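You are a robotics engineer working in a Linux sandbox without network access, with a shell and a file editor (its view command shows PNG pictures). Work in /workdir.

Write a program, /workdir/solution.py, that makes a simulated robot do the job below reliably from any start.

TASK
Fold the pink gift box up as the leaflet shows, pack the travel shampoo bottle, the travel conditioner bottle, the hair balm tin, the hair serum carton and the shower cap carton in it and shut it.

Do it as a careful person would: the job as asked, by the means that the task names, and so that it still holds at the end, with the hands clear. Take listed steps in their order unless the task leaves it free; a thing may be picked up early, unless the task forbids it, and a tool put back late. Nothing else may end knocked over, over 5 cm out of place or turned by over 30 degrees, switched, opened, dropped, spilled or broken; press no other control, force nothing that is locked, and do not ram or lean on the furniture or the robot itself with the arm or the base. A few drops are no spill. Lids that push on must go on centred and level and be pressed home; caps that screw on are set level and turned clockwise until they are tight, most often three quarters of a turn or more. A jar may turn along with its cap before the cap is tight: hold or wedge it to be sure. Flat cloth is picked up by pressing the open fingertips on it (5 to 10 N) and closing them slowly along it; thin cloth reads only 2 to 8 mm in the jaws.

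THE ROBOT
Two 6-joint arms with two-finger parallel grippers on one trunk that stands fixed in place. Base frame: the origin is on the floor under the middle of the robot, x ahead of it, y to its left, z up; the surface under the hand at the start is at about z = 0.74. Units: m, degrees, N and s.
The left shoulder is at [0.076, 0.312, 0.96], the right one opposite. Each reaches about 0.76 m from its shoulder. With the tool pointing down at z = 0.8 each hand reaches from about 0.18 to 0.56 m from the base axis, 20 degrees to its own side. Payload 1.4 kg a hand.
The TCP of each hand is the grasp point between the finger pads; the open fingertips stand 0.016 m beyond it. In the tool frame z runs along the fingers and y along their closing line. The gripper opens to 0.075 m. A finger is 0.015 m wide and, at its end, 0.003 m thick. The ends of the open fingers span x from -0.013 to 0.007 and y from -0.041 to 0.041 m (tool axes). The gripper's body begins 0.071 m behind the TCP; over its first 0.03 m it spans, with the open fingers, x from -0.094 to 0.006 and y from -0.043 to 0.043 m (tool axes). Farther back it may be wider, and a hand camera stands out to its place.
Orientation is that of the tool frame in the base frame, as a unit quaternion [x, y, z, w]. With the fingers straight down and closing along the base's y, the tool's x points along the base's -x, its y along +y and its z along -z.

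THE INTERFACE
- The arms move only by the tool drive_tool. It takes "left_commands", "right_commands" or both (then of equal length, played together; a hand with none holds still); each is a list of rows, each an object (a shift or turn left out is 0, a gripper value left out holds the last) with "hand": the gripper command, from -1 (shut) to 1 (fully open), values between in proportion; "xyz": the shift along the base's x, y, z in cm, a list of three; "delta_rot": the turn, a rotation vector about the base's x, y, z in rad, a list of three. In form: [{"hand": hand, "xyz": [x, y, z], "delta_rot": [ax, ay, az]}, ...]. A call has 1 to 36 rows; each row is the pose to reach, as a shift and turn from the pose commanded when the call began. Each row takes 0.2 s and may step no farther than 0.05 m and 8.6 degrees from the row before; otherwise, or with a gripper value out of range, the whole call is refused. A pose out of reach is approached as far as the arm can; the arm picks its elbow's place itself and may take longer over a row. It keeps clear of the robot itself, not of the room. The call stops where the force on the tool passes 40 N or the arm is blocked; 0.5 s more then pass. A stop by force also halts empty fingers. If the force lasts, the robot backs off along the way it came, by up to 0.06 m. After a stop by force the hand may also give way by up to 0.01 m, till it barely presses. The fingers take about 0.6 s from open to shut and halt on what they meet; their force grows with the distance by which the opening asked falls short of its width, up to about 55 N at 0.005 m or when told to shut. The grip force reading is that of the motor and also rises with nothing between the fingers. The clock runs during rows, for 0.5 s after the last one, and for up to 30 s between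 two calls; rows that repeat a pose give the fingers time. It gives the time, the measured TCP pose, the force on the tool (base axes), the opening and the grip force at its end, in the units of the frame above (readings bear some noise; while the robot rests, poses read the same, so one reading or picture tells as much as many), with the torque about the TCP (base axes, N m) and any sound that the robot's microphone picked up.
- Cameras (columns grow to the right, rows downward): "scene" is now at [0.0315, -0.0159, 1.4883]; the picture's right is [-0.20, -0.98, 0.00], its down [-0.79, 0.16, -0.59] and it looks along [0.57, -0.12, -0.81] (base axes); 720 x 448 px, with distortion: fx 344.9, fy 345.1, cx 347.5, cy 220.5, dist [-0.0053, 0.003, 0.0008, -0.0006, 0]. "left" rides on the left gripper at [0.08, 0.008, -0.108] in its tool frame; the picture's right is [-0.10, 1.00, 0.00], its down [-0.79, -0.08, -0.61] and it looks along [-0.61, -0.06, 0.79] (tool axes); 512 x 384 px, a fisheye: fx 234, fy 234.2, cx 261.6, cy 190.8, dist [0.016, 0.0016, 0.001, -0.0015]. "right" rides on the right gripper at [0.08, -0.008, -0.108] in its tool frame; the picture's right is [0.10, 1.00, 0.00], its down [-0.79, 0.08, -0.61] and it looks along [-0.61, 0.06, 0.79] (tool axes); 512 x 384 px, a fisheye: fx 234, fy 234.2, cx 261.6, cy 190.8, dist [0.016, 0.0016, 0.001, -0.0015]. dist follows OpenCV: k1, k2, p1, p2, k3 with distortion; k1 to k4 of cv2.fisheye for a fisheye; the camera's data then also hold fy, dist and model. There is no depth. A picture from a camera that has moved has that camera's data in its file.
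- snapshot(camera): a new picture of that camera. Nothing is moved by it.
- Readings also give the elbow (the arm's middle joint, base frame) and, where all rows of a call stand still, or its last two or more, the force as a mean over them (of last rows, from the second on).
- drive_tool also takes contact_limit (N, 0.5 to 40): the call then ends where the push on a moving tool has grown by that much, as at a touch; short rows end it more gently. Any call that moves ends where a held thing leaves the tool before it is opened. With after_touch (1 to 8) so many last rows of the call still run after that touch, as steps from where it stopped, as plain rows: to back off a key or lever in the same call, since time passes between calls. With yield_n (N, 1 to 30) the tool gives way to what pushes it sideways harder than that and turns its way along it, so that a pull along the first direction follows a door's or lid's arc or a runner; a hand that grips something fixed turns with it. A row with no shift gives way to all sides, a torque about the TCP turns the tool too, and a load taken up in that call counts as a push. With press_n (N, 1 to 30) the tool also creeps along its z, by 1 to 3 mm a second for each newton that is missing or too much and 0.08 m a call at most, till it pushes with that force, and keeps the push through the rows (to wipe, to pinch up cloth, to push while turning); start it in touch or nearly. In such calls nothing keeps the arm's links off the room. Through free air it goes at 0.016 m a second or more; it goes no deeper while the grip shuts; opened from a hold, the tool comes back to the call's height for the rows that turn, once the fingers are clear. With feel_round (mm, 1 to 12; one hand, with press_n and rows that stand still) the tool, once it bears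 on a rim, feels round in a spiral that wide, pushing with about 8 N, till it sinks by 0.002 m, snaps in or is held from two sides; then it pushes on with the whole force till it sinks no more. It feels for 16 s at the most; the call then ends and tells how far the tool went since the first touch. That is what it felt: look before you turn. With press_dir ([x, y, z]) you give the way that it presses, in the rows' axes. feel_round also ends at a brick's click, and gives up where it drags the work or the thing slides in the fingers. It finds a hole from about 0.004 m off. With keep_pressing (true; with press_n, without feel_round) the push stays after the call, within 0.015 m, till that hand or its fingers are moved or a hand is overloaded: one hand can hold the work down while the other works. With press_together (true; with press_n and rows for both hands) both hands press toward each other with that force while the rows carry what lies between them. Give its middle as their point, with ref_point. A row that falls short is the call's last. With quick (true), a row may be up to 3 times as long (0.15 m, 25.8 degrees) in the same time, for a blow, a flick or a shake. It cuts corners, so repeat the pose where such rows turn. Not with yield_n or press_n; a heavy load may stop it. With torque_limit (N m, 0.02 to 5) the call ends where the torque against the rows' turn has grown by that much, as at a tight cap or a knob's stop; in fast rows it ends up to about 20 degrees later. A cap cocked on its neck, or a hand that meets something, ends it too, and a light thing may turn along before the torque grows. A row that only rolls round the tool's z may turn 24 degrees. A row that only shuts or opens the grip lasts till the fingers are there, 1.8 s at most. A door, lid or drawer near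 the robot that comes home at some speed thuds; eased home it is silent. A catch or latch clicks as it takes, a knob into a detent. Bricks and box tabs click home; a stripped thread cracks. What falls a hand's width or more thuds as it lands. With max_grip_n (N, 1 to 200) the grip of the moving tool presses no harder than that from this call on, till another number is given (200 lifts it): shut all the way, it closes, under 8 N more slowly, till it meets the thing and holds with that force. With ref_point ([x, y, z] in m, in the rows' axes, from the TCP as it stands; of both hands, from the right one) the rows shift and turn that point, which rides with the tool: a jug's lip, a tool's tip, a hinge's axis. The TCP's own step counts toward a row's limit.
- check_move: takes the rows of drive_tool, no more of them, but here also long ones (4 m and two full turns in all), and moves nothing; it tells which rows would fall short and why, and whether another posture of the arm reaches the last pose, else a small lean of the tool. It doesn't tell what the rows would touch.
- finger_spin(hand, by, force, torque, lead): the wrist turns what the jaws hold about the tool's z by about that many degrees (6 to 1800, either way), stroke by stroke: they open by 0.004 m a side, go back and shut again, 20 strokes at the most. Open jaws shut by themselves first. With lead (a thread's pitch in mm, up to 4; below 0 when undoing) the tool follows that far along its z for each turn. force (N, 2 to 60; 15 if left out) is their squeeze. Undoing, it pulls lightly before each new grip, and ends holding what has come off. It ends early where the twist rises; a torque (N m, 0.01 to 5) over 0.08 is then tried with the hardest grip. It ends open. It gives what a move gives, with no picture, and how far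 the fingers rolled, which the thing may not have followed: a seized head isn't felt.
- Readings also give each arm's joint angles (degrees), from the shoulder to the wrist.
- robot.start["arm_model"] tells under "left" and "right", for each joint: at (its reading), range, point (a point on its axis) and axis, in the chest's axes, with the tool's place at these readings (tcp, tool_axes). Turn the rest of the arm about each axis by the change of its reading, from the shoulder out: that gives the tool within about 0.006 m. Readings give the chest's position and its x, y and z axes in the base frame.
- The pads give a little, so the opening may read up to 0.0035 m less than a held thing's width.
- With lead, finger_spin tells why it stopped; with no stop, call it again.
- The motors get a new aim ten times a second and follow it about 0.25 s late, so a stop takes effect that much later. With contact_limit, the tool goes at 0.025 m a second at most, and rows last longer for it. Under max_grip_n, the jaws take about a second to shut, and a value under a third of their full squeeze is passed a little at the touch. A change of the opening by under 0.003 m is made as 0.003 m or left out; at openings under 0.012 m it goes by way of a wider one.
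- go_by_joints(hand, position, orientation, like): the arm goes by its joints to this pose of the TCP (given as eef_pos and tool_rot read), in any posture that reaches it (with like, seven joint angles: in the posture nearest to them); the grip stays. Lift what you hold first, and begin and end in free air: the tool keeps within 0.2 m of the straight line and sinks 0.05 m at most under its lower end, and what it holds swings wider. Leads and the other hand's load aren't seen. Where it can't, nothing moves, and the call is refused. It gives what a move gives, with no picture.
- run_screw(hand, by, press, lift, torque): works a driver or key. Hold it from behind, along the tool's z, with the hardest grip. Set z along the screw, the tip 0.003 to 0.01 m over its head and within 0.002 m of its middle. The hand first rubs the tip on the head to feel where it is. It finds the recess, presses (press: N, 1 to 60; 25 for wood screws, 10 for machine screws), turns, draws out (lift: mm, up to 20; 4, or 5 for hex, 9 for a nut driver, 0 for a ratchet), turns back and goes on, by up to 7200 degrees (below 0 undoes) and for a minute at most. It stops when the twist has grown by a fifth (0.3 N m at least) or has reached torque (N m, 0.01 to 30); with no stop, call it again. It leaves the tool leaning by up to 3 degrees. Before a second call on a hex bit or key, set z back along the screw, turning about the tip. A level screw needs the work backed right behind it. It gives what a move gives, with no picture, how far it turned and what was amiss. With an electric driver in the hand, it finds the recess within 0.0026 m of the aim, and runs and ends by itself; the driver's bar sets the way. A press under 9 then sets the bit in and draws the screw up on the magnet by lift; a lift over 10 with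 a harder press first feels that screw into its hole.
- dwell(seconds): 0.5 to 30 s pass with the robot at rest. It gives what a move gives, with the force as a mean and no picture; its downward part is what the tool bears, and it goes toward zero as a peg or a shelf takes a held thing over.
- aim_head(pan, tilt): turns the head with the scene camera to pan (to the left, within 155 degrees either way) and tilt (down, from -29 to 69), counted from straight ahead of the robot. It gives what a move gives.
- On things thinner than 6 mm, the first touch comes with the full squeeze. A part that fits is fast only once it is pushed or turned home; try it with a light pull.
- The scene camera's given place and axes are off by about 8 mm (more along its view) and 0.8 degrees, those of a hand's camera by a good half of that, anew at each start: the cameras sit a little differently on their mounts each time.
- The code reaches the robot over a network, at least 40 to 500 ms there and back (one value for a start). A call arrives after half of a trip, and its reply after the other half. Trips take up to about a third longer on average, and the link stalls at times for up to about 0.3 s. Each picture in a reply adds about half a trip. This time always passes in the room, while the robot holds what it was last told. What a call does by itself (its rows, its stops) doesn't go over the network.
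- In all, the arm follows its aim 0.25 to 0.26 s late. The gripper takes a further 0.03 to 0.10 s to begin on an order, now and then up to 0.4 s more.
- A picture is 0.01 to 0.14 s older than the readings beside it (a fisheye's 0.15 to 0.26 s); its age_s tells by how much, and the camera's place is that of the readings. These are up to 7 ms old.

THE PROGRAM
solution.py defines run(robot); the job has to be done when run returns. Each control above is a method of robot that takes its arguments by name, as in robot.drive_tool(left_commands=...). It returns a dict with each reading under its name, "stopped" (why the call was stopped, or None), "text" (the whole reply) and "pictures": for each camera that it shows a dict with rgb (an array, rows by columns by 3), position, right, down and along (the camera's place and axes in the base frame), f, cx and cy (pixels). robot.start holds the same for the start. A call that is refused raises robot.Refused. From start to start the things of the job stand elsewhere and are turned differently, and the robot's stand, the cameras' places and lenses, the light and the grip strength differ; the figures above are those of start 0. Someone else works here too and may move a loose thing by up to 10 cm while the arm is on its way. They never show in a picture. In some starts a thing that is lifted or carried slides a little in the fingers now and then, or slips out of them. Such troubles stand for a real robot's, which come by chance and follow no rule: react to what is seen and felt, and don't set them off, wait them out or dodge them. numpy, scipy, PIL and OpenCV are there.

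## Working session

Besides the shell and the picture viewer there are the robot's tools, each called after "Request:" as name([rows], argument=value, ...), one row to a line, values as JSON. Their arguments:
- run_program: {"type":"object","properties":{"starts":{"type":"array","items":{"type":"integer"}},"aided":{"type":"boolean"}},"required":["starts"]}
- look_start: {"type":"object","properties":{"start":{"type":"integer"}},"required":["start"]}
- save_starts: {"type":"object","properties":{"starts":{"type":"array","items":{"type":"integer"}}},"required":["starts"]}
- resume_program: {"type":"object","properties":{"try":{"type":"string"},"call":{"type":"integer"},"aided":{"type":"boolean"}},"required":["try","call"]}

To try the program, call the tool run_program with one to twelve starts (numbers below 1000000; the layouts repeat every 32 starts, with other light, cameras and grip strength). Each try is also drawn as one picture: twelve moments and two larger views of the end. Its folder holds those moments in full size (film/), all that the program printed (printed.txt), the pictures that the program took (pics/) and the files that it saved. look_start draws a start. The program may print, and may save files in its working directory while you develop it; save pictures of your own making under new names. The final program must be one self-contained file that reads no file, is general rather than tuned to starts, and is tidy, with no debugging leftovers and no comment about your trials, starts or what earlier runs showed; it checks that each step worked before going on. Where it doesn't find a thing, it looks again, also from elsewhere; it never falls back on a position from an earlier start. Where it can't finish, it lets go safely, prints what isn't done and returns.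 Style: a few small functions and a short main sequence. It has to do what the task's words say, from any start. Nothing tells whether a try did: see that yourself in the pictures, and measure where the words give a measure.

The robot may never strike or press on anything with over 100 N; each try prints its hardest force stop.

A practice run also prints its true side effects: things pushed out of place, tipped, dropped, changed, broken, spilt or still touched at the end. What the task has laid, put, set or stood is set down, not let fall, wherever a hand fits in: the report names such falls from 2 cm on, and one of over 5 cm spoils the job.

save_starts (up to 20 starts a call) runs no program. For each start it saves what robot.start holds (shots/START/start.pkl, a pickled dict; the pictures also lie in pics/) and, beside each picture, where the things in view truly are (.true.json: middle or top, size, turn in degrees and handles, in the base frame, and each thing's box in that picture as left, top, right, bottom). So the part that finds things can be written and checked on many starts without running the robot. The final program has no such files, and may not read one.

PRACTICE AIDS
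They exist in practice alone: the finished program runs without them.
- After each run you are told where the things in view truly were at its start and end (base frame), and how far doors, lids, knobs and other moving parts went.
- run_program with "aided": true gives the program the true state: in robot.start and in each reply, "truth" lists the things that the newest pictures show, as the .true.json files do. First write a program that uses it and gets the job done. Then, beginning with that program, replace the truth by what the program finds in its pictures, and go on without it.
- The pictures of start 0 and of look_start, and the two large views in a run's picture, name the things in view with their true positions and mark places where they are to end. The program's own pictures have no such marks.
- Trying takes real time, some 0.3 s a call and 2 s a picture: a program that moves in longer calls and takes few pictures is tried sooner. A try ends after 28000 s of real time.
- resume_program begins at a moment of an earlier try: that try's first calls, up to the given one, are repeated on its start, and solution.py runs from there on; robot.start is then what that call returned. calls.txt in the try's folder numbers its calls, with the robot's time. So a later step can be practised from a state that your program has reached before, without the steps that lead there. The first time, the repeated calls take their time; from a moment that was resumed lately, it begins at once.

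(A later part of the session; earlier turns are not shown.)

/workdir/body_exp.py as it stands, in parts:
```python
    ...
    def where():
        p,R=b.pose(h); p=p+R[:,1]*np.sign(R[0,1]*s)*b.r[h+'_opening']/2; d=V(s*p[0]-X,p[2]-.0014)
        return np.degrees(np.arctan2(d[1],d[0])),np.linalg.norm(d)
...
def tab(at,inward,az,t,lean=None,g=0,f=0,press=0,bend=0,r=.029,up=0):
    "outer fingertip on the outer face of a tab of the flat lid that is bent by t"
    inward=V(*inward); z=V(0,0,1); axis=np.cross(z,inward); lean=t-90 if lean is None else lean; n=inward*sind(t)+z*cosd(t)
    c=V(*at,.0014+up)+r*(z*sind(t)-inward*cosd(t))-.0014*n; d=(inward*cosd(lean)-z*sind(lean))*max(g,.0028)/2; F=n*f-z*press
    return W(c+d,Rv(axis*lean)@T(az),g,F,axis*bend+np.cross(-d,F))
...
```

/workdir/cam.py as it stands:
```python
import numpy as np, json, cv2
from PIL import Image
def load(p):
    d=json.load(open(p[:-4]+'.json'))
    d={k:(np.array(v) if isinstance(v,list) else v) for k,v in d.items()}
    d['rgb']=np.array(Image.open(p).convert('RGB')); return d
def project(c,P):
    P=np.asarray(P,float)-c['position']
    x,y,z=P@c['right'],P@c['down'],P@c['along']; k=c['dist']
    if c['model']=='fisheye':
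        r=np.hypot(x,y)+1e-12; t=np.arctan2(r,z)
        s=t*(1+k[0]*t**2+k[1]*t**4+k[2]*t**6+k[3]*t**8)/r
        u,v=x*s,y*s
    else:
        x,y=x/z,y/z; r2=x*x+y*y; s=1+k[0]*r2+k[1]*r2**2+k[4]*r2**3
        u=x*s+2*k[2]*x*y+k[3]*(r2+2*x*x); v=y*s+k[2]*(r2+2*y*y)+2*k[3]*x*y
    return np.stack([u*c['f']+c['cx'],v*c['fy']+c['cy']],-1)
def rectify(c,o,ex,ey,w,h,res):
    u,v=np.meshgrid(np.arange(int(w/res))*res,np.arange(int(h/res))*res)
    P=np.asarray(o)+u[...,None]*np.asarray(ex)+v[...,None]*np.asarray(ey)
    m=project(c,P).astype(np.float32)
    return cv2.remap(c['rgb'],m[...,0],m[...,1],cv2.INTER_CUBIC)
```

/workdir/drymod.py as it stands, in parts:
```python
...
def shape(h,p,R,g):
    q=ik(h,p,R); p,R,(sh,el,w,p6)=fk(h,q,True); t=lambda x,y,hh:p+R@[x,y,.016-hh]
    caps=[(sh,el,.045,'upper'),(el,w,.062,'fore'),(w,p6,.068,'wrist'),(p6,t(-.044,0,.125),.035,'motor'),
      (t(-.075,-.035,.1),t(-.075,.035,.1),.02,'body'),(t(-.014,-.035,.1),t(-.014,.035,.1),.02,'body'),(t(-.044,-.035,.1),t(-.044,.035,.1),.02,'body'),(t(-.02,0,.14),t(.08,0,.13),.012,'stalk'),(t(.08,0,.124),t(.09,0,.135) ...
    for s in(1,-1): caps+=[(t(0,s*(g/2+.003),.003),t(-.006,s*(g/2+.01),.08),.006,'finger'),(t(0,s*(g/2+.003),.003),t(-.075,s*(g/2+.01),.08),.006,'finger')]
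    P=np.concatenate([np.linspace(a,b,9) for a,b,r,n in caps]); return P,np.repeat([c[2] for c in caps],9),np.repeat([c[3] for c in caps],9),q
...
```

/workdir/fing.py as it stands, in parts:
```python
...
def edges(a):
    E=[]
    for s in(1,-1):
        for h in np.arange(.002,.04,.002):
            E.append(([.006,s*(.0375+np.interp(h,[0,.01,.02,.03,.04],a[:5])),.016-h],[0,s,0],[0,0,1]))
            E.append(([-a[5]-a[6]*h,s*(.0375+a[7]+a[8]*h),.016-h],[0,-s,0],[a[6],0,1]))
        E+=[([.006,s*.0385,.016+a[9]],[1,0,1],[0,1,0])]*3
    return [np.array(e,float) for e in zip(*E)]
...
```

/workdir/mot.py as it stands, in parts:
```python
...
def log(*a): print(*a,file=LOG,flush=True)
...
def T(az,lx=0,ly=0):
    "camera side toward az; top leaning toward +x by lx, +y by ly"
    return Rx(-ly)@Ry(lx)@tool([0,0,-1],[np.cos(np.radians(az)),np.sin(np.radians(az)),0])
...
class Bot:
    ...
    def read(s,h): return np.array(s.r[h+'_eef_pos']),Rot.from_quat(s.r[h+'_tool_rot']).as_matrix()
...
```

View /workdir/tmp/a.png

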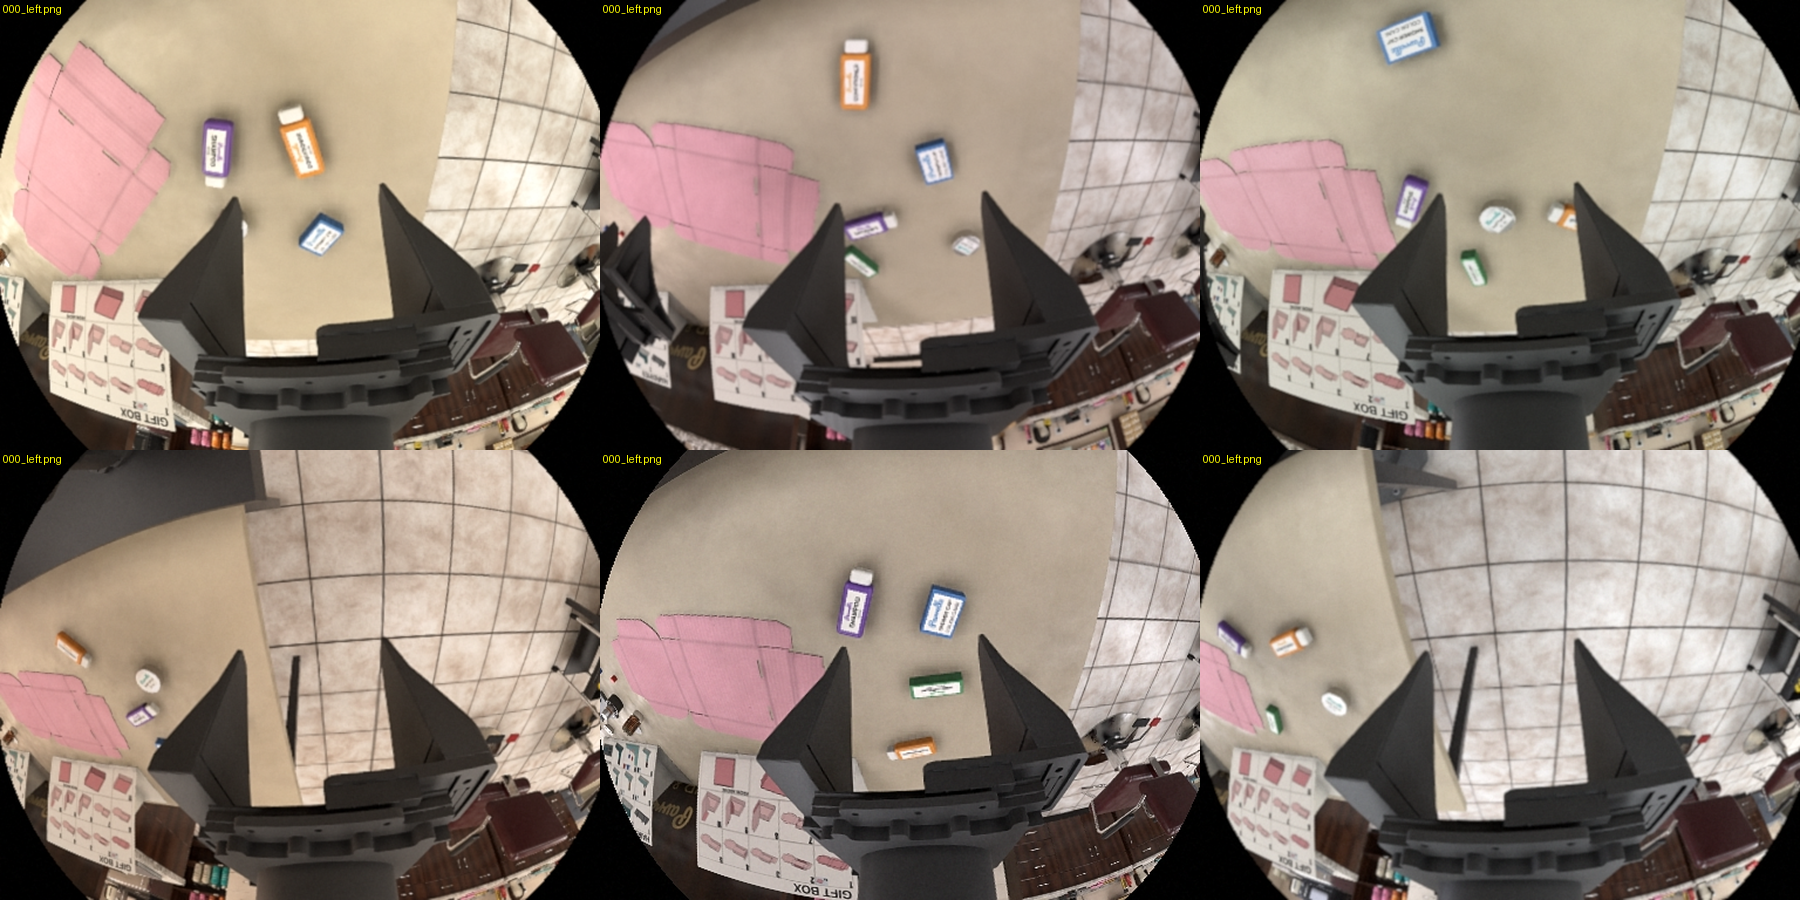

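```bash
cd /workdir; cat fing.py | head -40; python3 - <<'E'
import pickle,numpy as np
from scipy.spatial.transform import Rotation as Rot
np.set_printoptions(precision=4,suppress=True,linewidth=200)
for s in (0,1,2,3,4,5):
    d=pickle.load(open(f'shots/{s}/start.pkl','rb'))
    for h in('left',):
        c=d['pictures'][h]; R=Rot.from_quat(d[h+'_tool_rot']).as_matrix()
        print(s,h,R.T@(np.array(c['position'])-d[h+'_eef_pos']),R.T@c['right'],R.T@c['along'],c['f'],c['cx'],d[h+'_opening'],d['left_eef_pos'],d['right_eef_pos'],d['pictures']['scene']['f'],d['pictures']['scene']['position'],d['pictures']['scene']['rgb'].shape)
print(d.keys()); print(d['pictures']['left'].keys(), type(d['pictures']['left']['position']))
import json; T=json.load(open('shots/2/pics/000_left.true.json'))
for t in T['things']:
    if 'pink' not in t['name'] or 'lid' in t['name']: print(t)
E
```

```text
from calib import *
def camtool(c,r,h):
    R=Rot.from_quat(r[h+'_tool_rot']).as_matrix(); d=dict(c); d['position']=R.T@(c['position']-r[h+'_eef_pos'])
    for k in('right','down','along'): d[k]=R.T@c[k]
    return d
C={}
for s in range(32):
    d=pickle.load(open(f'shots/{s}/start.pkl','rb'))
    for h in SIDE: C[s,h]=camtool(d['pictures'][h],d,h)
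for h in SIDE:
    for k in('position','right','down','along'): print(h,k,np.mean([C[s,h][k] for s in range(32)],0).round(5),np.std([C[s,h][k] for s in range(32)],0).round(4))
print([(C[s,'left']['f'],C[s,'left']['cx'],C[s,'left']['cy']) for s in range(5)])
def edges(a):
    E=[]
    for s in(1,-1):
        for h in np.arange(.002,.04,.002):
            E.append(([.006,s*(.0375+np.interp(h,[0,.01,.02,.03,.04],a[:5])),.016-h],[0,s,0],[0,0,1]))
            E.append(([-a[5]-a[6]*h,s*(.0375+a[7]+a[8]*h),.016-h],[0,-s,0],[a[6],0,1]))
        E+=[([.006,s*.0385,.016+a[9]],[1,0,1],[0,1,0])]*3
    return [np.array(e,float) for e in zip(*E)]
a0=np.array([.002,.0038,.0056,.008,.0115,.006,.93,0,0,0])
if __name__=='__main__':
  ims=[]
  for s in [0,3,5,7]:
    c=C[s,'right']; im=cv2.resize(c['rgb'][140:240,170:360],None,fx=5,fy=5,interpolation=cv2.INTER_CUBIC)
    for u in project(c,edges(a0)[0]): cv2.circle(im,tuple(((u-[170,140]+.5)*5).astype(int)),2,(0,255,0),-1)
    ims.append(im)
  Image.fromarray(np.vstack([np.hstack(ims[:2]),np.hstack(ims[2:])])).resize((1425,750)).save('tmp/a.png')
0 left [ 0.0804  0.0082 -0.1076] [-0.0983  0.9952 -0.0003] [-0.6089 -0.0599  0.7909] 234.0 261.6 0.075 [0.244, 0.4828, 0.9999] [0.2657, -0.0629, 0.9773] 344.9 [ 0.0315 -0.0159  1.4883] (448, 720, 3)
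1 left [ 0.08    0.0084 -0.108 ] [-0.097   0.9953  0.0008] [-0.6093 -0.06    0.7907] 234.0 261.6 0.0749 [0.3492, 0.4968, 0.9505] [0.2957, -0.1554, 1.01] 287.4 [ 0.0175 -0.0218  1.4762] (448, 720, 3)
2 left [ 0.0796  0.0073 -0.1073] [-0.0983  0.9952  0.0004] [-0.609  -0.0604  0.7908] 234.0 261.6 0.0749 [0.3593, 0.1635, 0.9522] [0.2998, -0.1441, 0.977] 349.4 [ 0.0205 -0.0216  1.4787] (448, 720, 3)
3 left [ 0.0797  0.0081 -0.1074] [-0.0978  0.9951  0.0004] [-0.6111 -0.0604  0.7893] 234.0 261.6 0.0749 [0.3534, 0.1783, 0.9522] [0.3177, -0.0996, 0.9514] 340.9 [ 0.0233 -0.0021  1.478 ] (448, 720, 3)
4 left [ 0.0797  0.0073 -0.1081] [-0.0977  0.9953  0.0001] [-0.6081 -0.0598  0.7916] 234.0 261.6 0.075 [0.324, 0.5263, 0.952] [0.3543, -0.1747, 0.9524] 325.4 [0.0243 0.0038 1.4791] (448, 720, 3)
5 left [ 0.0804  0.0078 -0.1076] [-0.099   0.9951  0.0002] [-0.6087 -0.0606  0.7911] 234.0 261.6 0.075 [0.3169, 0.235, 0.9997] [0.3221, -0.0842, 0.9516] 357.4 [0.0247 0.01   1.4801] (448, 720, 3)
dict_keys(['stopped', 'text', 'time', 'left_eef_pos', 'left_tool_rot', 'left_contact_force', 'left_torque', 'left_opening', 'left_grasp_force', 'left_joint angles', 'left_elbow', 'right_eef_pos', 'right_tool_rot', 'right_contact_force', 'right_torque', 'right_opening', 'right_grasp_force', 'right_joint angles', 'right_elbow', 'chest position', 'chest axes', 'head pan, tilt', 'pictures', 'arm_model'])
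dict_keys(['position', 'right', 'down', 'along', 'f', 'cx', 'cy', 'fy', 'dist', 'model', 'age_s', 'rgb']) <class 'numpy.ndarray'>
{'name': 'travel shampoo bottle', 'centre': [0.409, 0.049, 0.75], 'size': [0.09, 0.036, 0.02], 'yaw': -15.0, 'tilt': 0, 'foot_top_z': [0.74, 0.76], 'box': [171, 99, 201, 160]}
{'name': 'travel conditioner bottle', 'centre': [0.402, 0.155, 0.75], 'size': [0.09, 0.036, 0.02], 'yaw': -165.0, 'tilt': 0, 'foot_top_z': [0.74, 0.76], 'box': [236, 89, 277, 153]}
{'name': 'hair balm tin', 'centre': [0.522, 0.046, 0.75], 'size': [0.051, 0.051, 0.02], 'yaw': 54.0, 'tilt': 0, 'foot_top_z': [0.74, 0.76], 'box': [183, 178, 214, 203]}
{'name': 'hair serum carton', 'centre': [0.623, -0.026, 0.75], 'size': [0.078, 0.026, 0.021], 'yaw': 170.0, 'tilt': 0, 'foot_top_z': [0.74, 0.761]}
{'name': 'shower cap carton', 'centre': [0.55, 0.176, 0.749], 'size': [0.06, 0.042, 0.019], 'yaw': 145.0, 'tilt': 0, 'foot_top_z': [0.74, 0.759], 'box': [255, 181, 295, 219]}
```

```bash
cd /workdir; cat > tmp/chroma.py <<'E'
import sys; sys.path.insert(0,'.')
from cam import *; from kin import *
import matplotlib; matplotlib.use('Agg'); import matplotlib.pyplot as plt
E
python3 -c "import matplotlib; print(matplotlib.__version__)"; cat > tmp/chroma.py <<'E'
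import sys; sys.path.insert(0,'.')
from cam import *; from kin import *
np.set_printoptions(precision=2,suppress=True,linewidth=200)
S=np.zeros((800,800,3),np.uint8); tab=[]
for s in range(32):
  for cam in('scene','left','right'):
    c=load(f'shots/{s}/pics/000_{cam}.png'); im=cv2.GaussianBlur(c['rgb'].astype(np.float32),(0,0),.7)+4
    a=np.log(im[...,0]/im[...,1]); b=np.log(im[...,2]/im[...,1]); L=im.mean(2)
    g=np.stack(np.meshgrid(np.arange(.24,.6,.004),np.arange(-.45,.3,.004),[.745]),-1).reshape(-1,3); u=project(c,g).round().astype(int)
    u=u[(u>0).all(1)&(u<im.shape[1::-1]).all(1)]; A,B,l=a[u[:,1],u[:,0]],b[u[:,1],u[:,0]],L[u[:,1],u[:,0]]
    m=(l>80)&(A<.2)&(A-B>.13)&(A>-.1); t=np.median(A[m]),np.median(B[m]); pk=(A-t[0]>.2)&(l>80)&(B>-.2)&(B<.25)
    tab.append([*t,np.median(l[m]),m.sum()/100,np.median(A[pk])-t[0],np.median(B[pk])-t[1],np.median(l[pk])/np.median(l[m]),*np.percentile(A[m]-t[0],[2,98]),*np.percentile(B[m]-t[1],[2,98])])
    k=l>35; x=((A[k]-t[0])*400+330).astype(int).clip(0,799); y=(500-(B[k]-t[1])*400).astype(int).clip(0,799); S[y,x]=c['rgb'][u[k,1],u[k,0]]
for v in np.arange(-.8,1.2,.2): cv2.line(S,(int(330+400*v),0),(int(330+400*v),8),(255,255,255)); cv2.line(S,(0,int(500-400*v)),(8,int(500-400*v)),(255,255,255))
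cv2.line(S,(330,0),(330,30),(255,255,0)); cv2.line(S,(0,500),(30,500),(255,255,0))
Image.fromarray(S).save('tmp/a.png'); print(np.nanpercentile(tab,[0,5,50,95,100],axis=0))
E
python3 tmp/chroma.py 2>&1 | tail -7
```

```text
numpy/_core/_methods.py:144: RuntimeWarning: invalid value encountered in divide
  ret = ret.dtype.type(ret / rcount)
[[  0.02  -0.19 128.68   8.17   0.2    0.16   0.95  -0.07   0.03  -0.12   0.03]
 [  0.03  -0.18 152.2   53.12   0.21   0.17   1.04  -0.03   0.03  -0.04   0.04]
 [  0.07  -0.14 169.78  85.32   0.21   0.18   1.1   -0.01   0.07  -0.02   0.07]
 [  0.12  -0.1  201.54 104.17   0.22   0.19   1.18  -0.01   0.15  -0.02   0.17]
 [  0.14  -0.09 234.84 109.7    0.23   0.2    1.36  -0.01   0.18  -0.01   0.18]]Traceback (most recent call last):
  File "<string>", line 1, in <module>
    import matplotlib; print(matplotlib.__version__)
    ^^^^^^^^^^^^^^^^^
ModuleNotFoundError: No module named 'matplotlib'
```

View /workdir/tmp/a.png

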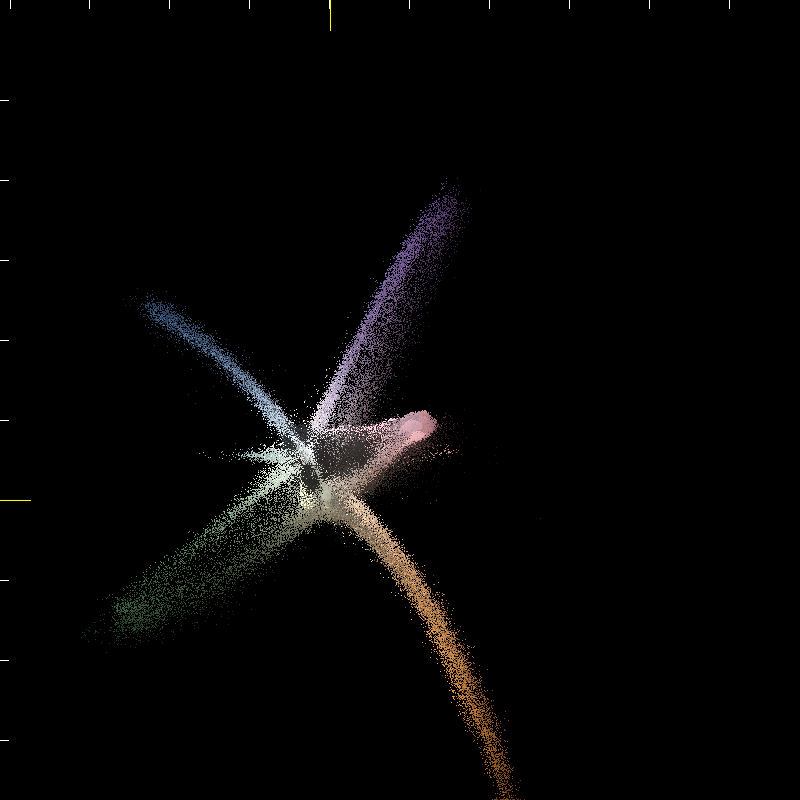

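```bash
mkdir -p /workdir/src; cd /workdir; cat caldata.py; cat > src/a_model.py <<'E'
"""Fold the pink gift box, pack the five toiletries in it and shut it.

Lengths are in m, angles in degrees, forces in N. The box's frame has its origin on the table under the
middle of the box's floor, +y toward the front wall and +x toward the side that is far from the robot.
"""
import itertools
import re
from collections import namedtuple

import cv2
import numpy as np
from scipy.ndimage import gaussian_filter1d, map_coordinates
from scipy.optimize import least_squares
from scipy.spatial.transform import Rotation

TABLE = .74


class Stuck(Exception):
    """A step could not be done."""


# ---------------------------------------------------------------- geometry

def V(*values):
    return np.array(values, float)


X, Y, Z = np.eye(3)
NONE = np.zeros(3)
norm = np.linalg.norm


def sin(a):
    return np.sin(np.radians(a))


def cos(a):
    return np.cos(np.radians(a))


def heading(d):
    return np.degrees(np.arctan2(d[1], d[0]))


def wrap(a, period=360):
    return (a + period / 2) % period - period / 2


def turn(rotvec):
    return cv2.Rodrigues(np.radians(rotvec))[0]


def Rx(a):
    return turn(X * a)


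def Ry(a):
    return turn(Y * a)


def Rz(a):
    return turn(Z * a)


def rotvec(R):
    return Rotation.from_matrix(R).as_rotvec(degrees=True)


def down(azimuth, lean_x=0, lean_y=0):
    """Tool axes: fingers down, the camera's side toward the azimuth, the top leaning toward +x and +y."""
    return Rx(-lean_y) @ Ry(lean_x) @ Rz(azimuth) @ Rx(180)


# ---------------------------------------------------------------- the arms

SIDE = {'left': 1, 'right': -1}
OTHER = {'left': 'right', 'right': 'left'}
LIMITS = V((-148, 173), (-88, 118), (14, 175), (-88, 88), (2, 178), (-118, 118))
STIFFNESS = V(80, 80, 80, 10, 10, 10)           # of the joints, N m / rad
TIP = V(0, 0, .016)                             # the fingertips' middle, from the TCP
REACH = V(.044, 0, .1822)                       # the same point, from the last joint
OPEN = .075


def foot(side):
    return V(.06, .3 * side, .96)


def forward(side, q):
    """Fingertip, tool axes, and a point and the axis of each joint of an ideal arm."""
    H = Rz(-side * q[0])
    shoulder = foot(side) + .02 * H[:, 0]
    elbow = shoulder + .264 * H @ Ry(q[1])[:, 2]
    wrist = elbow + .2523 * H @ Ry(q[1] + q[2] - 13.76)[:, 2]
    C = H @ Ry(q[1] + q[2] + q[3])
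    hand = wrist + .074 * C[:, 2]
    R = C @ Rx(-side * (q[4] - 90)) @ Rz(-side * q[5])
    axes = V(-side * Z, H[:, 1], H[:, 1], H[:, 1], -side * C[:, 0], -side * R[:, 2])
    return hand + R @ REACH, R, V(foot(side), shoulder, elbow, wrist, hand, hand), axes


def inverse(side, tip, R):
    """Joint angles of an ideal arm; out of reach, the elbow is straight."""
    d = tip - R @ REACH - foot(side)
    M = Rz(-heading(d)) @ R
    pitch = heading((M[2, 2], M[0, 2])) % 360
    out, up = norm(d[:2]) - .02 - .074 * sin(pitch), d[2] - .074 * cos(pitch)
    bend = np.degrees(np.arccos(np.clip((out ** 2 + up ** 2 - .13335) / .13321, -1, 1)))
    lift = heading((up, out)) - heading((.264 + .2523 * cos(bend), .2523 * sin(bend)))
    return V(-side * heading(d), lift, bend + 13.76, pitch - lift - bend - 13.76,
             90 + side * np.degrees(np.arcsin(np.clip(M[1, 2], -1, 1))), -side * heading((M[1, 1], M[1, 0])))


def slack(side, q, errors):
    """How far the joints stand from their readings: fixed offsets, and sag under the arm's weight."""
    _, R, points, axes = forward(side, q)
    masses = V(points[2], points[3], points[4] + .08 * R[:, 2])
    weights = V((17, 21, 10), (0, 21, 10), (0, 0, 10), (0, 0, 7))
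    load = [np.cross(w @ (masses - p), -Z) @ a for w, p, a in zip(weights, points[1:5], axes[1:5])]
    return errors[:6] + np.r_[0, errors[12:16] * (load - V(9, 4.7, 0, 0)), 0]


def true_pose(side, q, errors):
    """Fingertip and tool axes at these readings, given the joints' slack and the arm's skewed mounting."""
    tip, R = forward(side, q + slack(side, q, errors))[:2]
    Q = turn(errors[6:9])
    return foot(side) + Q @ (tip - foot(side)) + errors[9:12] / 1000, Q @ R


def joints_for(side, tip, R, errors, wrench=np.zeros(6)):
    """The joint angles to ask for so that the soft arm rests at this pose while it exerts the wrench."""
    Q = turn(errors[6:9]).T
    q = inverse(side, foot(side) + Q @ (tip - foot(side) - errors[9:12] / 1000), Q @ R)
    points, axes = forward(side, q)[2:]
    torque = ((np.cross(tip - points, wrench[:3]) + wrench[3:]) * axes).sum(1)
    return q - slack(side, q - errors[:6], errors) + np.degrees(torque / STIFFNESS)


# ---------------------------------------------------------------- the things

HALF = .0014                                    # half the card's thickness
SIDE_X, SIDE_HIGH, EAR_Y = .0915, .0495, .0833  # creases of the blank
FRONT_Y, BACK_Y, WING_X = .0867, -.0866, .0873
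WALL, LID, FLAP = .049, .1629, .0395            # lengths of panels
NAME = {-1: 'near', 1: 'far'}


def rectangle(x0, x1, y0, y1):
    return [(x0, y0), (x1, y0), (x1, y1), (x0, y1)]


def rim(corners, step=.006):
    """Points round a polygon."""
    corners = V(*corners)
    return np.concatenate([np.linspace(a, b, int(norm(b - a) / step) + 1, endpoint=False)
                           for a, b in zip(corners, np.roll(corners, -1, 0))])


def blank():
    """Each panel of the flat blank: its parent, a point of its crease, the way it extends, and its rim."""
    panels = {
        'floor': (None, NONE, Y, rectangle(-SIDE_X, SIDE_X, BACK_Y, FRONT_Y)),
        'front': ('floor', FRONT_Y * Y, Y, rectangle(-SIDE_X, SIDE_X, FRONT_Y, .1357)),
        'top': ('front', .1357 * Y, Y, rectangle(-.088, .088, .1357, .1425)),
        'inner': ('top', .1425 * Y, Y, [(-.087, .1425), (.087, .1425), (.087, .189), (.07, .191), (.035, .191),
                                        (.03, .189), (-.03, .189), (-.035, .191), (-.07, .191), (-.087, .189)]),
        'back': ('floor', BACK_Y * Y, -Y, rectangle(-SIDE_X, SIDE_X, -.1356, BACK_Y)),
        'lid': ('back', -.1356 * Y, -Y, rectangle(-WING_X, WING_X, -.2985, -.1356)),
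        'flap': ('lid', -.2985 * Y, -Y, [(.081, -.2985), (.07, -.338), (-.07, -.338), (-.081, -.2985)])}
    for s, n in NAME.items():
        for name, parent, at, way, corners in (
                ('side', 'floor', s * SIDE_X * X, s * X, rectangle(SIDE_X, .141, -EAR_Y, EAR_Y)),
                ('front ear', n + ' side', EAR_Y * Y, Y,
                 [(.0945, EAR_Y), (.139, EAR_Y), (.139, .125), (.13, .142), (.0945, .142)]),
                ('back ear', n + ' side', -EAR_Y * Y, -Y,
                 [(.0945, -EAR_Y), (.139, -EAR_Y), (.139, -.121), (.128, -.138), (.0945, -.138)]),
                ('wing', 'lid', s * WING_X * X, s * X,
                 [(WING_X, -.141), (.105, -.15), (.119, -.166), (.128, -.186), (.128, -.274), (WING_X, -.287)])):
            panels[f'{n} {name}'] = parent, at, way, [(s * x, y) for x, y in corners]
    return {name: (*p[:3], rim([(x, y, 0) for x, y in p[3]])) for name, p in panels.items()}


PANELS = blank()


def box_shape(pose, folds):
    """The box as slabs, each a rim and half its thickness; pose is x, y and yaw on the table."""
    frames = {None: (Rz(pose[2]), V(*pose[:2], TABLE + HALF))}
    for name, (parent, at, way, _) in PANELS.items():
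        R, p = frames[parent]
        Q = turn(V(way[1], -way[0], 0) * folds.get(name, 0))
        frames[name] = R @ Q, p + R @ (at - Q @ at)
    return [(PANELS[n][3] @ frames[n][0].T + frames[n][1], HALF * frames[n][0][:, 2]) for n in PANELS]


Item = namedtuple('Item', 'colour length width slabs place')
BOTTLE = [rectangle(-.045, .029, -.018, .018), rectangle(.029, .045, -.012, .012)]
ITEMS = {   # slabs: outlines from above; place: where it goes in the box, lying along x
    'travel shampoo bottle': Item('purple', .09, .036, BOTTLE, (.028, -.044)),
    'travel conditioner bottle': Item('orange', .09, .036, BOTTLE, (.028, .001)),
    'hair serum carton': Item('green', .078, .026, [rectangle(-.039, .039, -.013, .013)], (.035, .043)),
    'hair balm tin': Item('white', .051, .051, [[(.0255 * cos(a), .0255 * sin(a)) for a in range(0, 360, 10)]],
                          (-.049, -.034)),
    'shower cap carton': Item('blue', .06, .042, [rectangle(-.03, .03, -.021, .021)], (-.044, .036))}


def item_shape(item, pose, floor=TABLE):
    return [(rim([(x, y, .01) for x, y in corners], .004) @ Rz(pose[2]).T + V(*pose[:2], floor), .01 * Z)
            for corners in item.slabs]


def finger_shape():
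    """The open fingers as their camera sees them, in tool axes from the fingertips."""
    high = np.arange(0, .041, .002)
    thick = np.interp(high, (0, .01, .02, .03, .04), (.0031, .005, .0066, .0091, .0137))
    outer = np.c_[.006 + 0 * high, OPEN / 2 + thick, -high]
    inner = np.c_[-.0063 - .867 * high, OPEN / 2 + .0377 * high, -high]
    return [(np.r_[outer[::-1], [(.006, OPEN / 2 + .001, .0003)], inner] * (1, s, 1), NONE) for s in (1, -1)]


E
cat > src/b_see.py <<'E'
# ---------------------------------------------------------------- seeing

HUES = {'pink': (-35, 33), 'purple': (42, 85), 'blue': (115, 160), 'green': (195, 250), 'orange': (275, 322)}


class View:
    """A picture with its camera's pose, sorted into kinds of pixels by their colour beside the table's."""

    def __init__(self, picture, pose=None):
        self.lens = picture
        self.place, self.axes = pose or camera_pose(picture)
        rgb = cv2.GaussianBlur(picture['rgb'].astype(np.float32), (0, 0), .6) + 4
        rgb /= self.table_colour(rgb)
        self.light = rgb.mean(2)
        red, blue = np.log(rgb[..., 0] / rgb[..., 1]), np.log(rgb[..., 2] / rgb[..., 1])
        hue, strength = heading((red + .06, blue - .14)), np.hypot(red + .06, blue - .14)
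        self.kind = {name: ((hue - a) % 360 < b - a) & (strength > (.16 if name == 'pink' else .28))
                     & (self.light > .15) for name, (a, b) in HUES.items()}
        plain = np.hypot(red, blue) < .085
        self.kind.update(table=plain & (self.light > .42), dark=self.light < .52, bright=self.light > .52,
                         white=(strength < .085) & ~plain & (self.light > .85))
        self.kind['thing'] = ~plain & ((strength > .2) | (self.light > .5))
        self.pinkness = rgb[..., 0] + rgb[..., 2] - 2 * rgb[..., 1]
        self.tint = np.minimum(norm(rgb - self.light[..., None], axis=2), .13) * 3

    def table_colour(self, rgb):
        seen = self.from_above(rgb, grid((.24, .6), (-.45, .3), .006), TABLE).reshape(-1, 3) + 1e-6
        red, blue = np.log(seen[:, 0] / seen[:, 1]), np.log(seen[:, 2] / seen[:, 1])
        beige = (seen.mean(1) > 80) & (red - blue > .13) & (abs(red - .05) < .15) & (blue < -.05)
        return np.median(seen[beige], 0) if beige.sum() > 30 else V(185, 172, 150)

    def pixels(self, points):
        x, y, z = ((points - self.place) @ self.axes).T
        k = self.lens['dist']
        if self.lens['model'] == 'fisheye':
            r = np.hypot(x, y) + 1e-12
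            t = np.arctan2(r, z)
            u = np.stack([x, y]) * np.minimum(t, 1.6) * np.polyval([*k[::-1], 1], np.minimum(t, 1.2) ** 2) / r
        else:
            x, y = np.stack([x, y]) / np.maximum(z, .05)
            r2 = x * x + y * y
            u = np.stack([x, y]) * (1 + k[0] * r2 + k[1] * r2 ** 2 + 2 * k[2] * y + 2 * k[3] * x)
            u += np.stack([k[3] * r2, k[2] * r2])
        return u.T * (self.lens['f'], self.lens['fy']) + (self.lens['cx'], self.lens['cy'])

    def from_above(self, image, places, height):
        """The image as it falls on a level grid of places."""
        points = np.dstack([places, np.full(places.shape[:2], height)])
        u = self.pixels(points.reshape(-1, 3)).reshape(places.shape).astype(np.float32)
        return cv2.remap(image.astype(np.float32), u, None, cv2.INTER_LINEAR)

    def cover(self, shape):
        """The pixels that the shape covers."""
        mask = np.zeros(self.light.shape, np.uint8)
        for points, half in shape:
            for level in (-1, 0, 1):
                cv2.fillPoly(mask, [np.int32(self.pixels(points + level * half) * 16)], 1, shift=4)
        return mask

    def match(self, shape):
        """Pink less table among the pixels that the shape covers."""
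        inside = self.cover(shape) > 0
        return int(self.kind['pink'][inside].sum()) - int(self.kind['table'][inside].sum())


def camera_pose(picture):
    return V(*picture['position']), V(picture['right'], picture['down'], picture['along']).T


def grid(xs, ys, step):
    return np.dstack(np.meshgrid(np.arange(*xs, step), np.arange(*ys, step), indexing='ij'))


def sample(image, u, order=0):
    return map_coordinates(image, [u[..., 1], u[..., 0]], order=order)


def outline(view, shape):
    """For each rim point: its face on the shape's outline, its pixel, the way out, and if it is exposed."""
    parts = []
    for points, half in shape:
        u = view.pixels(points)
        along = np.roll(u, -1, 0) - np.roll(u, 1, 0)
        out = np.c_[along[:, 1], -along[:, 0]] / (norm(along, axis=1)[:, None] + 1e-9)
        out *= np.sign((out * norm(along, axis=1)[:, None] * u).sum())
        face = np.sign(((view.pixels(points + half) - u) * out).sum(1))
        parts.append((face, view.pixels(points + face[:, None] * half), out))
    faces, u, out = zip(*parts)
    u, out = np.concatenate(u), np.concatenate(out)
    return faces, u, out, sample(view.cover(shape), u + 2.5 * out) == 0


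def find_edges(u, out, reach, signal, inside, outside):
    """How far out from each pixel the signal drops between the two kinds of pixels; nan where it doesn't."""
    steps = np.arange(-reach - 3, reach + 3.01, .25)
    lines = u[:, None] + steps[:, None] * out[:, None]
    drop = -gaussian_filter1d(sample(signal, lines, 1), 3.5, 1, order=1)[:, 12:-12] * 4
    best = (drop * sample(inside, lines[:, :-24]) * sample(outside, lines[:, 24:])).argmax(1)
    around = np.take_along_axis(drop, np.clip(best[:, None] + (-1, 0, 1), 0, drop.shape[1] - 1), 1)
    peak = (around[:, 1] > np.maximum(around[:, 0], around[:, 2])) & (around[:, 1] > .025)
    return np.where(peak, steps[12:-12][best], np.nan)


Fit = namedtuple('Fit', 'values information count')


def fit_outline(view, cues, shape_of, guess, spread, reaches):
    """The values, near the guess, at which the outline of shape_of(values) lies on the picture's edges."""
    spread, values = V(*spread), V(*guess)
    for reach in reaches:
        faces, u, out, exposed = outline(view, shape_of(values))
        gap = np.full(len(u), np.nan)
        gap[exposed] = find_edges(u[exposed], out[exposed], reach, *cues)
        found = np.isfinite(gap)
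        moved = [np.concatenate([p + f[:, None] * h for f, (p, h) in zip(faces, shape_of(values + d))])
                 for d in np.diag(spread / 100)]
        J = 100 * V(*[((view.pixels(points) - u) * out).sum(1)[found] for points in moved]).T
        step, gap = 0 * values, gap[found]
        for scale in np.geomspace(reach, max(reach / 6, .6), 5):
            weighted = J.T / (1 + ((gap - J @ step) / scale) ** 2) ** 2 / max(1, scale) ** 2
            step = np.linalg.solve(weighted @ J + np.eye(len(step)), weighted @ gap - (values - guess) / spread)
        values = values + step * spread
    return Fit(values, weighted @ J / np.outer(spread, spread), (abs(gap - J @ step) < 1).sum())


def box_cues(view):
    return view.pinkness, view.kind['pink'], view.kind['table']


def refit_camera(view, cues, shape, spread, reaches):
    """Correct the view's pose by a shape whose place is known. The fit's values are a shift and a turn."""
    place = view.place

    def seen(v):
        return [((points - place - v[:3]) @ turn(v[3:]) + place, half) for points, half in shape]

    fit = fit_outline(view, cues, seen, np.zeros(6), np.repeat(spread, 3), reaches)
    view.place, view.axes = place + fit.values[:3], turn(fit.values[3:]) @ view.axes
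    return fit


def best_match(image, template_of, yaws, places):
    """Score, x, y and yaw where a turned template suits an image on a grid of places best."""
    found = []
    for yaw in yaws:
        score = cv2.filter2D(image, -1, template_of(yaw), borderType=cv2.BORDER_CONSTANT)
        at = np.unravel_index(score.argmax(), score.shape)
        found.append((score[at], *places[at], yaw))
    return max(found)


def footprint(shape, step, size):
    mask = np.zeros((2 * size + 1, 2 * size + 1), np.float32)
    for points, _ in shape:
        cv2.fillPoly(mask, [np.int32((points[:, 1::-1] / step + size) * 16)], 1, shift=4)
    return mask


def find_blank(view):
    """The flat blank's pose, or None."""
    places = grid((.1, .8), (-.75, .3), .006)
    image = view.from_above(view.kind['pink'] * 1. - view.kind['table'], places, TABLE)
    score, *pose = best_match(image, lambda yaw: footprint(box_shape((0, 0, yaw), {}), .006, 60),
                              range(-180, 180, 3), places)
    fit = fit_outline(view, box_cues(view), lambda v: box_shape(v, {}), pose, (.02, .02, 5), (10, 5, 3, 3))
    return fit.values if score > 800 and fit.count > 30 else None


def find_item(view, item, xs=(.2, .8), ys=(-.3, .55), floor=TABLE):
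    """An item's pose within these bounds, or None."""
    places = grid(xs, ys, .003)
    own, white, table, pink = [view.from_above(view.kind[k], places, floor + .016)
                               for k in (item.colour, 'white', 'table', 'pink')]
    ground = table + pink
    if item.colour == 'white':
        disc, ring, wide = [cv2.circle(np.zeros((29, 29), np.float32), (14, 14), r, 1, -1) for r in (7, 11, 14)]
        coloured = view.from_above(sum(view.kind[k] for k in HUES if k != 'pink'), places, floor + .016)
        score = (cv2.filter2D(white - ground - 4 * coloured, -1, disc / disc.sum())
                 + cv2.filter2D(ground - white, -1, (wide - ring) / (wide - ring).sum()))
        at = np.unravel_index(score.argmax(), score.shape)
        score, pose = score[at] - .5, (*places[at], 0)
    else:
        near = cv2.blur(own, (17, 17)) > .02
        score, *pose = best_match(own + near * (.5 * white - ground), lambda yaw: footprint(
            item_shape(item, (0, 0, yaw)), .003, 17), range(-180, 180, 10), places)
        score *= .003 ** 2 / item.length / item.width
    if score < .2:
        return None
    cues = view.tint, view.kind['thing'], view.kind['table']
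    reaches = V(5, 3, 2) * (2 if view.lens['model'] == 'fisheye' else 1)
    return fit_outline(view, cues, lambda v: item_shape(item, v, floor), pose, (.002, .002, 3), reaches).values


E
cat > tmp/t1.py <<'E'
import sys,time,json,pickle; sys.path.insert(0,'.')
exec(open('src/a_model.py').read()+open('src/b_see.py').read())
import kin
np.set_printoptions(precision=1,suppress=True,linewidth=200)
e=np.random.randn(16); q=V(20,30,90,50,80,30); a=kin.true_pose('left',q,e); b=true_pose(1,q,e); print(norm(a[0]+a[1]@TIP-b[0])*1e3,abs(inverse(1,*forward(1,q)[:2])-q).max(),abs(inverse(-1,*forward(-1,q)[:2])-q).max(),joints_for(1,*b,e)-q)
for s in range(32):
    d=pickle.load(open(f'shots/{s}/start.pkl','rb')); T={}
    for c in ['scene','right','left']:
        for t in json.load(open(f'shots/{s}/pics/000_{c}.true.json'))['things']: T[t['name']]=t
    t0=time.time(); v=View(d['pictures']['scene']); p=find_blank(v); b=T['pink gift box']; tp=V(*b['centre'][:2],wrap(b['yaw']-180))
    if p is None: print(s,'none'); continue
    f=refit_camera(v,box_cues(v),box_shape(p,{}),(.008,.8),(4,3,2)); o=f'{s} {(p-tp)*[1e3,1e3,1]} n{f.count}'
    for n,it in ITEMS.items():
        r=find_item(v,it)
        if r is None: o+=' | none'; continue
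        r=V(*(Rz(tp[2]-p[2])[:2,:2]@(r[:2]-p[:2])+tp[:2]),r[2]+tp[2]-p[2]); t=T[n]
        o+=' | %.0f %.0f %.0f'%(*(r[:2]-t['centre'][:2])*1e3,wrap(r[2]-t['yaw'],360 if 'bottle' in n else 180)*('tin' not in n))
    print(o,'%.1fs'%(time.time()-t0))
E
python3 tmp/t1.py
```

```text
CAL={0: {'left': [0.551, 0.117, -0.234, -0.394, 2.419, -1.78, 0.143, -0.843, -0.001, -6.032, -4.552, -2.875, 0.03, 0.011, 0.691, 1.103], 'right': [0.214, -0.766, 0.464, -1.16, -0.41, 0.078, -0.334, -0.61, 0.001, -4.962, -1.098, -3.602, 0.071, -0.058, 0.692, 1.646]}, 3: {'left': [-0.363, 1.606, -0.678, 5.083, -0.867, -1.801, 0.221, -0.73, 0.001, 18.743, 3.52, -0.092, 0.026, -0.135, 0.927, -0.156], 'right': [-0.198, -0.611, -0.024, 5.434, -0.492, 0.586, 0.103, -2.201, -0.0, 11.766, -0.531, -17.821, 0.194, -0.428, 1.21, 1.181]}}
1.1443916996305594e-13 0.0010346912422249943 0.0010346912422249943 [-0.  -0.2  0.2  0.   0.   0. ]
0 [ 13.1 -11.6   0.1] n110 | -7 -1 3 | -2 -3 2 | -11 -4 0 | -5 -2 -0 | -6 -2 2 2.5s
1 [-3.8 -7.5  0.7] n213 | -0 -0 0 | -10 -8 -1 | -13 1 1 | -1 -1 0 | -3 1 -3 2.6s
2 [ 4.5  2.2 -0.4] n205 | 0 1 1 | 4 -0 -3 | -8 3 -0 | 2 0 -0 | -1 2 -4 2.6s
3 [11.2 -4.3  0.5] n218 | -0 1 -1 | -0 2 2 | 1 0 -1 | 0 1 0 | -7 0 4 2.6s
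4 [10.   6.8 -0.4] n195 | -5 -2 1 | -7 0 2 | -6 -2 -2 | -5 -1 -0 | -15 -2 -1 1.9s
5 [-8.9  1.1  0.6] n222 | -4 -2 -0 | -1 -3 -0 | -11 -2 0 | -172 -45 -0 | -8 -4 -2 1.9s
6 [-14.5  -3.1  -0.5] n227 | -2 1 2 | -11 -6 0 | -9 -5 4 | -4 1 0 | -6 -4 -2 2.2s
7 [-6.7 -6.8 -0.2] n152 | 1 2 -1 | 3 1 -3 | -8 -5 3 | -0 2 -0 | -3 1 -5 2.4s
8 [ 2.5  2.2 -0.5] n181 | -2 2 1 | -4 -3 -5 | -9 -2 -1 | -1 1 -0 | -3 -0 0 2.5s
9 [-7.3 13.  -0. ] n125 | -3 1 -2 | -5 3 0 | none | -2 3 -0 | none 2.5s
10 [-2.6  5.4  0. ] n195 | -5 -0 2 | -13 0 8 | -18 1 3 | -8 -1 -0 | -12 0 2 2.4s
11 [ 1.7 -6.8  1.2] n183 | 1 -1 -1 | 1 -2 -1 | -5 -2 0 | -2 -3 -0 | -3 -4 1 2.2s
12 [-10.1  -1.    0.6] n208 | -0 0 0 | 1 -0 1 | -2 2 -1 | 214 -293 -0 | -1 0 -0 2.3s
13 [13.1 -8.4  0.6] n226 | -1 -0 -0 | -3 -3 2 | -8 4 -0 | -3 -1 -0 | -10 -7 -7 2.3s
14 [-6.5 -8.7 -0.2] n169 | 2 1 -1 | -1 -2 -0 | -4 -1 -0 | 96 -135 -0 | -12 -0 -0 2.6s
15 [10.   4.6 -0.3] n95 | -2 5 3 | -4 1 4 | -6 1 6 | -5 3 -0 | -5 -1 -1 2.5s
16 [ 3.5 -6.4  0.1] n124 | -4 -4 -2 | -12 4 -179 | -9 -7 4 | -2 0 -0 | none 2.6s
17 [15.3 -6.3  0.3] n206 | -1 1 -0 | -3 3 4 | -11 -4 -4 | -1 -2 0 | -0 3 1 2.6s
18 [11.1 16.2  1.1] n166 | 1 -0 0 | 4 -5 8 | -6 0 -2 | 4 5 0 | 0 1 -0 2.6s
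19 [1.7 0.6 0.6] n206 | -2 0 1 | -11 1 5 | -4 0 -1 | -2 1 0 | -9 -1 -3 2.5s
20 [ 4.  -2.7 -0.4] n140 | -3 -4 1 | -4 -2 0 | -8 -10 10 | -6 -3 0 | -7 -3 -1 2.6s
21 [ 1.2 14.1 -0.1] n221 | -2 2 -0 | -2 -4 1 | -7 6 3 | -1 1 -0 | -4 -0 -2 2.8s
22 [ 5.4 17.1 -1. ] n205 | -3 4 11 | none | -4 -2 -2 | -1 2 0 | -12 -1 5 2.6s
23 [  1.7 -22.8  -0.6] n92 | -1 10 1 | -7 7 -3 | -2 11 1 | -2 10 -0 | -5 10 1 2.7s
24 [-12.4  11.6   0. ] n175 | 2 1 0 | -8 -4 4 | 1 1 -3 | 1 2 -0 | 0 -8 1 2.5s
25 [-4.8 18.3  0. ] n164 | 2 4 3 | 1 -3 -1 | -1 1 -2 | -0 2 -0 | -3 -4 -1 2.5s
26 [ 1.6 13.8  0.3] n197 | 1 2 -1 | -2 2 -1 | -8 -2 -2 | -1 2 -0 | -2 0 3 2.4s
27 [3.1 5.2 0.4] n221 | 1 1 0 | -3 -0 -2 | -7 3 1 | 0 -1 0 | -8 4 0 2.4s
28 [ 0.7 -6.3  0.5] n230 | 3 -0 -0 | -14 -3 7 | -8 -2 6 | -136 -111 -0 | -1 -3 -1 2.7s
29 [-4.3  5.9 -0.4] n219 | -5 2 0 | -4 -1 -3 | -2 2 0 | -2 2 -0 | -13 -1 -0 2.4s
30 [ 9.9 -2.3 -0.4] n208 | -5 -1 1 | -2 -4 -0 | -13 1 4 | -3 -2 -0 | -6 -1 4 2.5s
31 [-1.4 -2.1 -0.8] n153 | -3 -3 0 | -4 -2 -0 | -3 -0 1 | -4 -2 -0 | -9 -3 1 2.5s
```

```bash
cd /workdir; cat > tmp/lib.py <<'E'
import sys,time,json,pickle,glob,os; sys.path.insert(0,'/workdir')
exec(''.join(open(f).read() for f in sorted(glob.glob('/workdir/src/[a-f]_*.py'))))
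from PIL import Image
np.set_printoptions(precision=1,suppress=True,linewidth=200)
def shot(s):
    d=pickle.load(open(f'shots/{s}/start.pkl','rb')); T={}
    for c in ['scene','right','left']:
        for t in json.load(open(f'shots/{s}/pics/000_{c}.true.json'))['things']: T[t['name']]=t
    return d,T
def kinds(v):
    im=np.zeros((*v.light.shape,3),np.uint8)
    for k,c in (('thing',(120,120,120)),('table',(150,130,60)),('white',(255,255,255)),('pink',(255,130,170)),('purple',(130,0,200)),('blue',(0,80,255)),('green',(0,200,0)),('orange',(255,120,0))): im[v.kind[k]]=c
    return im
def crop(v,shape,size=240,im=None,pad=8,dots=True,label=''):
    f,u,o,e=outline(v,shape); c=(u.min(0)+u.max(0))/2; r=np.ptp(u,axis=0).max()/2+pad; k=size/2/r
    A=V((k,0,size/2-k*c[0]),(0,k,size/2-k*c[1])); out=cv2.warpAffine(v.lens['rgb'] if im is None else im,A,(size,size),flags=cv2.INTER_CUBIC if im is None else cv2.INTER_NEAREST)
    if dots:
        for p in (u[e]-c)*k+size/2: cv2.circle(out,tuple(int(x) for x in p),1,(0,255,255),-1)
    if label: cv2.putText(out,label,(3,12),0,.4,(255,255,0))
    return out
def tile(ims,n):
    ims=ims+[ims[0]*0]*(-len(ims)%n); Image.fromarray(np.vstack([np.hstack(ims[i:i+n]) for i in range(0,len(ims),n)])).save('tmp/a.png')
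E
cat > tmp/t2.py <<'E'
from lib import *
ims=[]
for s,cam in((10,'scene'),(4,'scene'),(28,'left')):
    d,T=shot(s); v=View(d['pictures'][cam]); P=[find_item(v,it) for it in ITEMS.values()]
    for im in(None,kinds(v)): ims+=[crop(v,item_shape(it,p if p is not None else (.4,.1,0)),200,im) for it,p in zip(ITEMS.values(),P)]
tile(ims,5)
E
python3 tmp/t2.py
```

```text
(no output)
```

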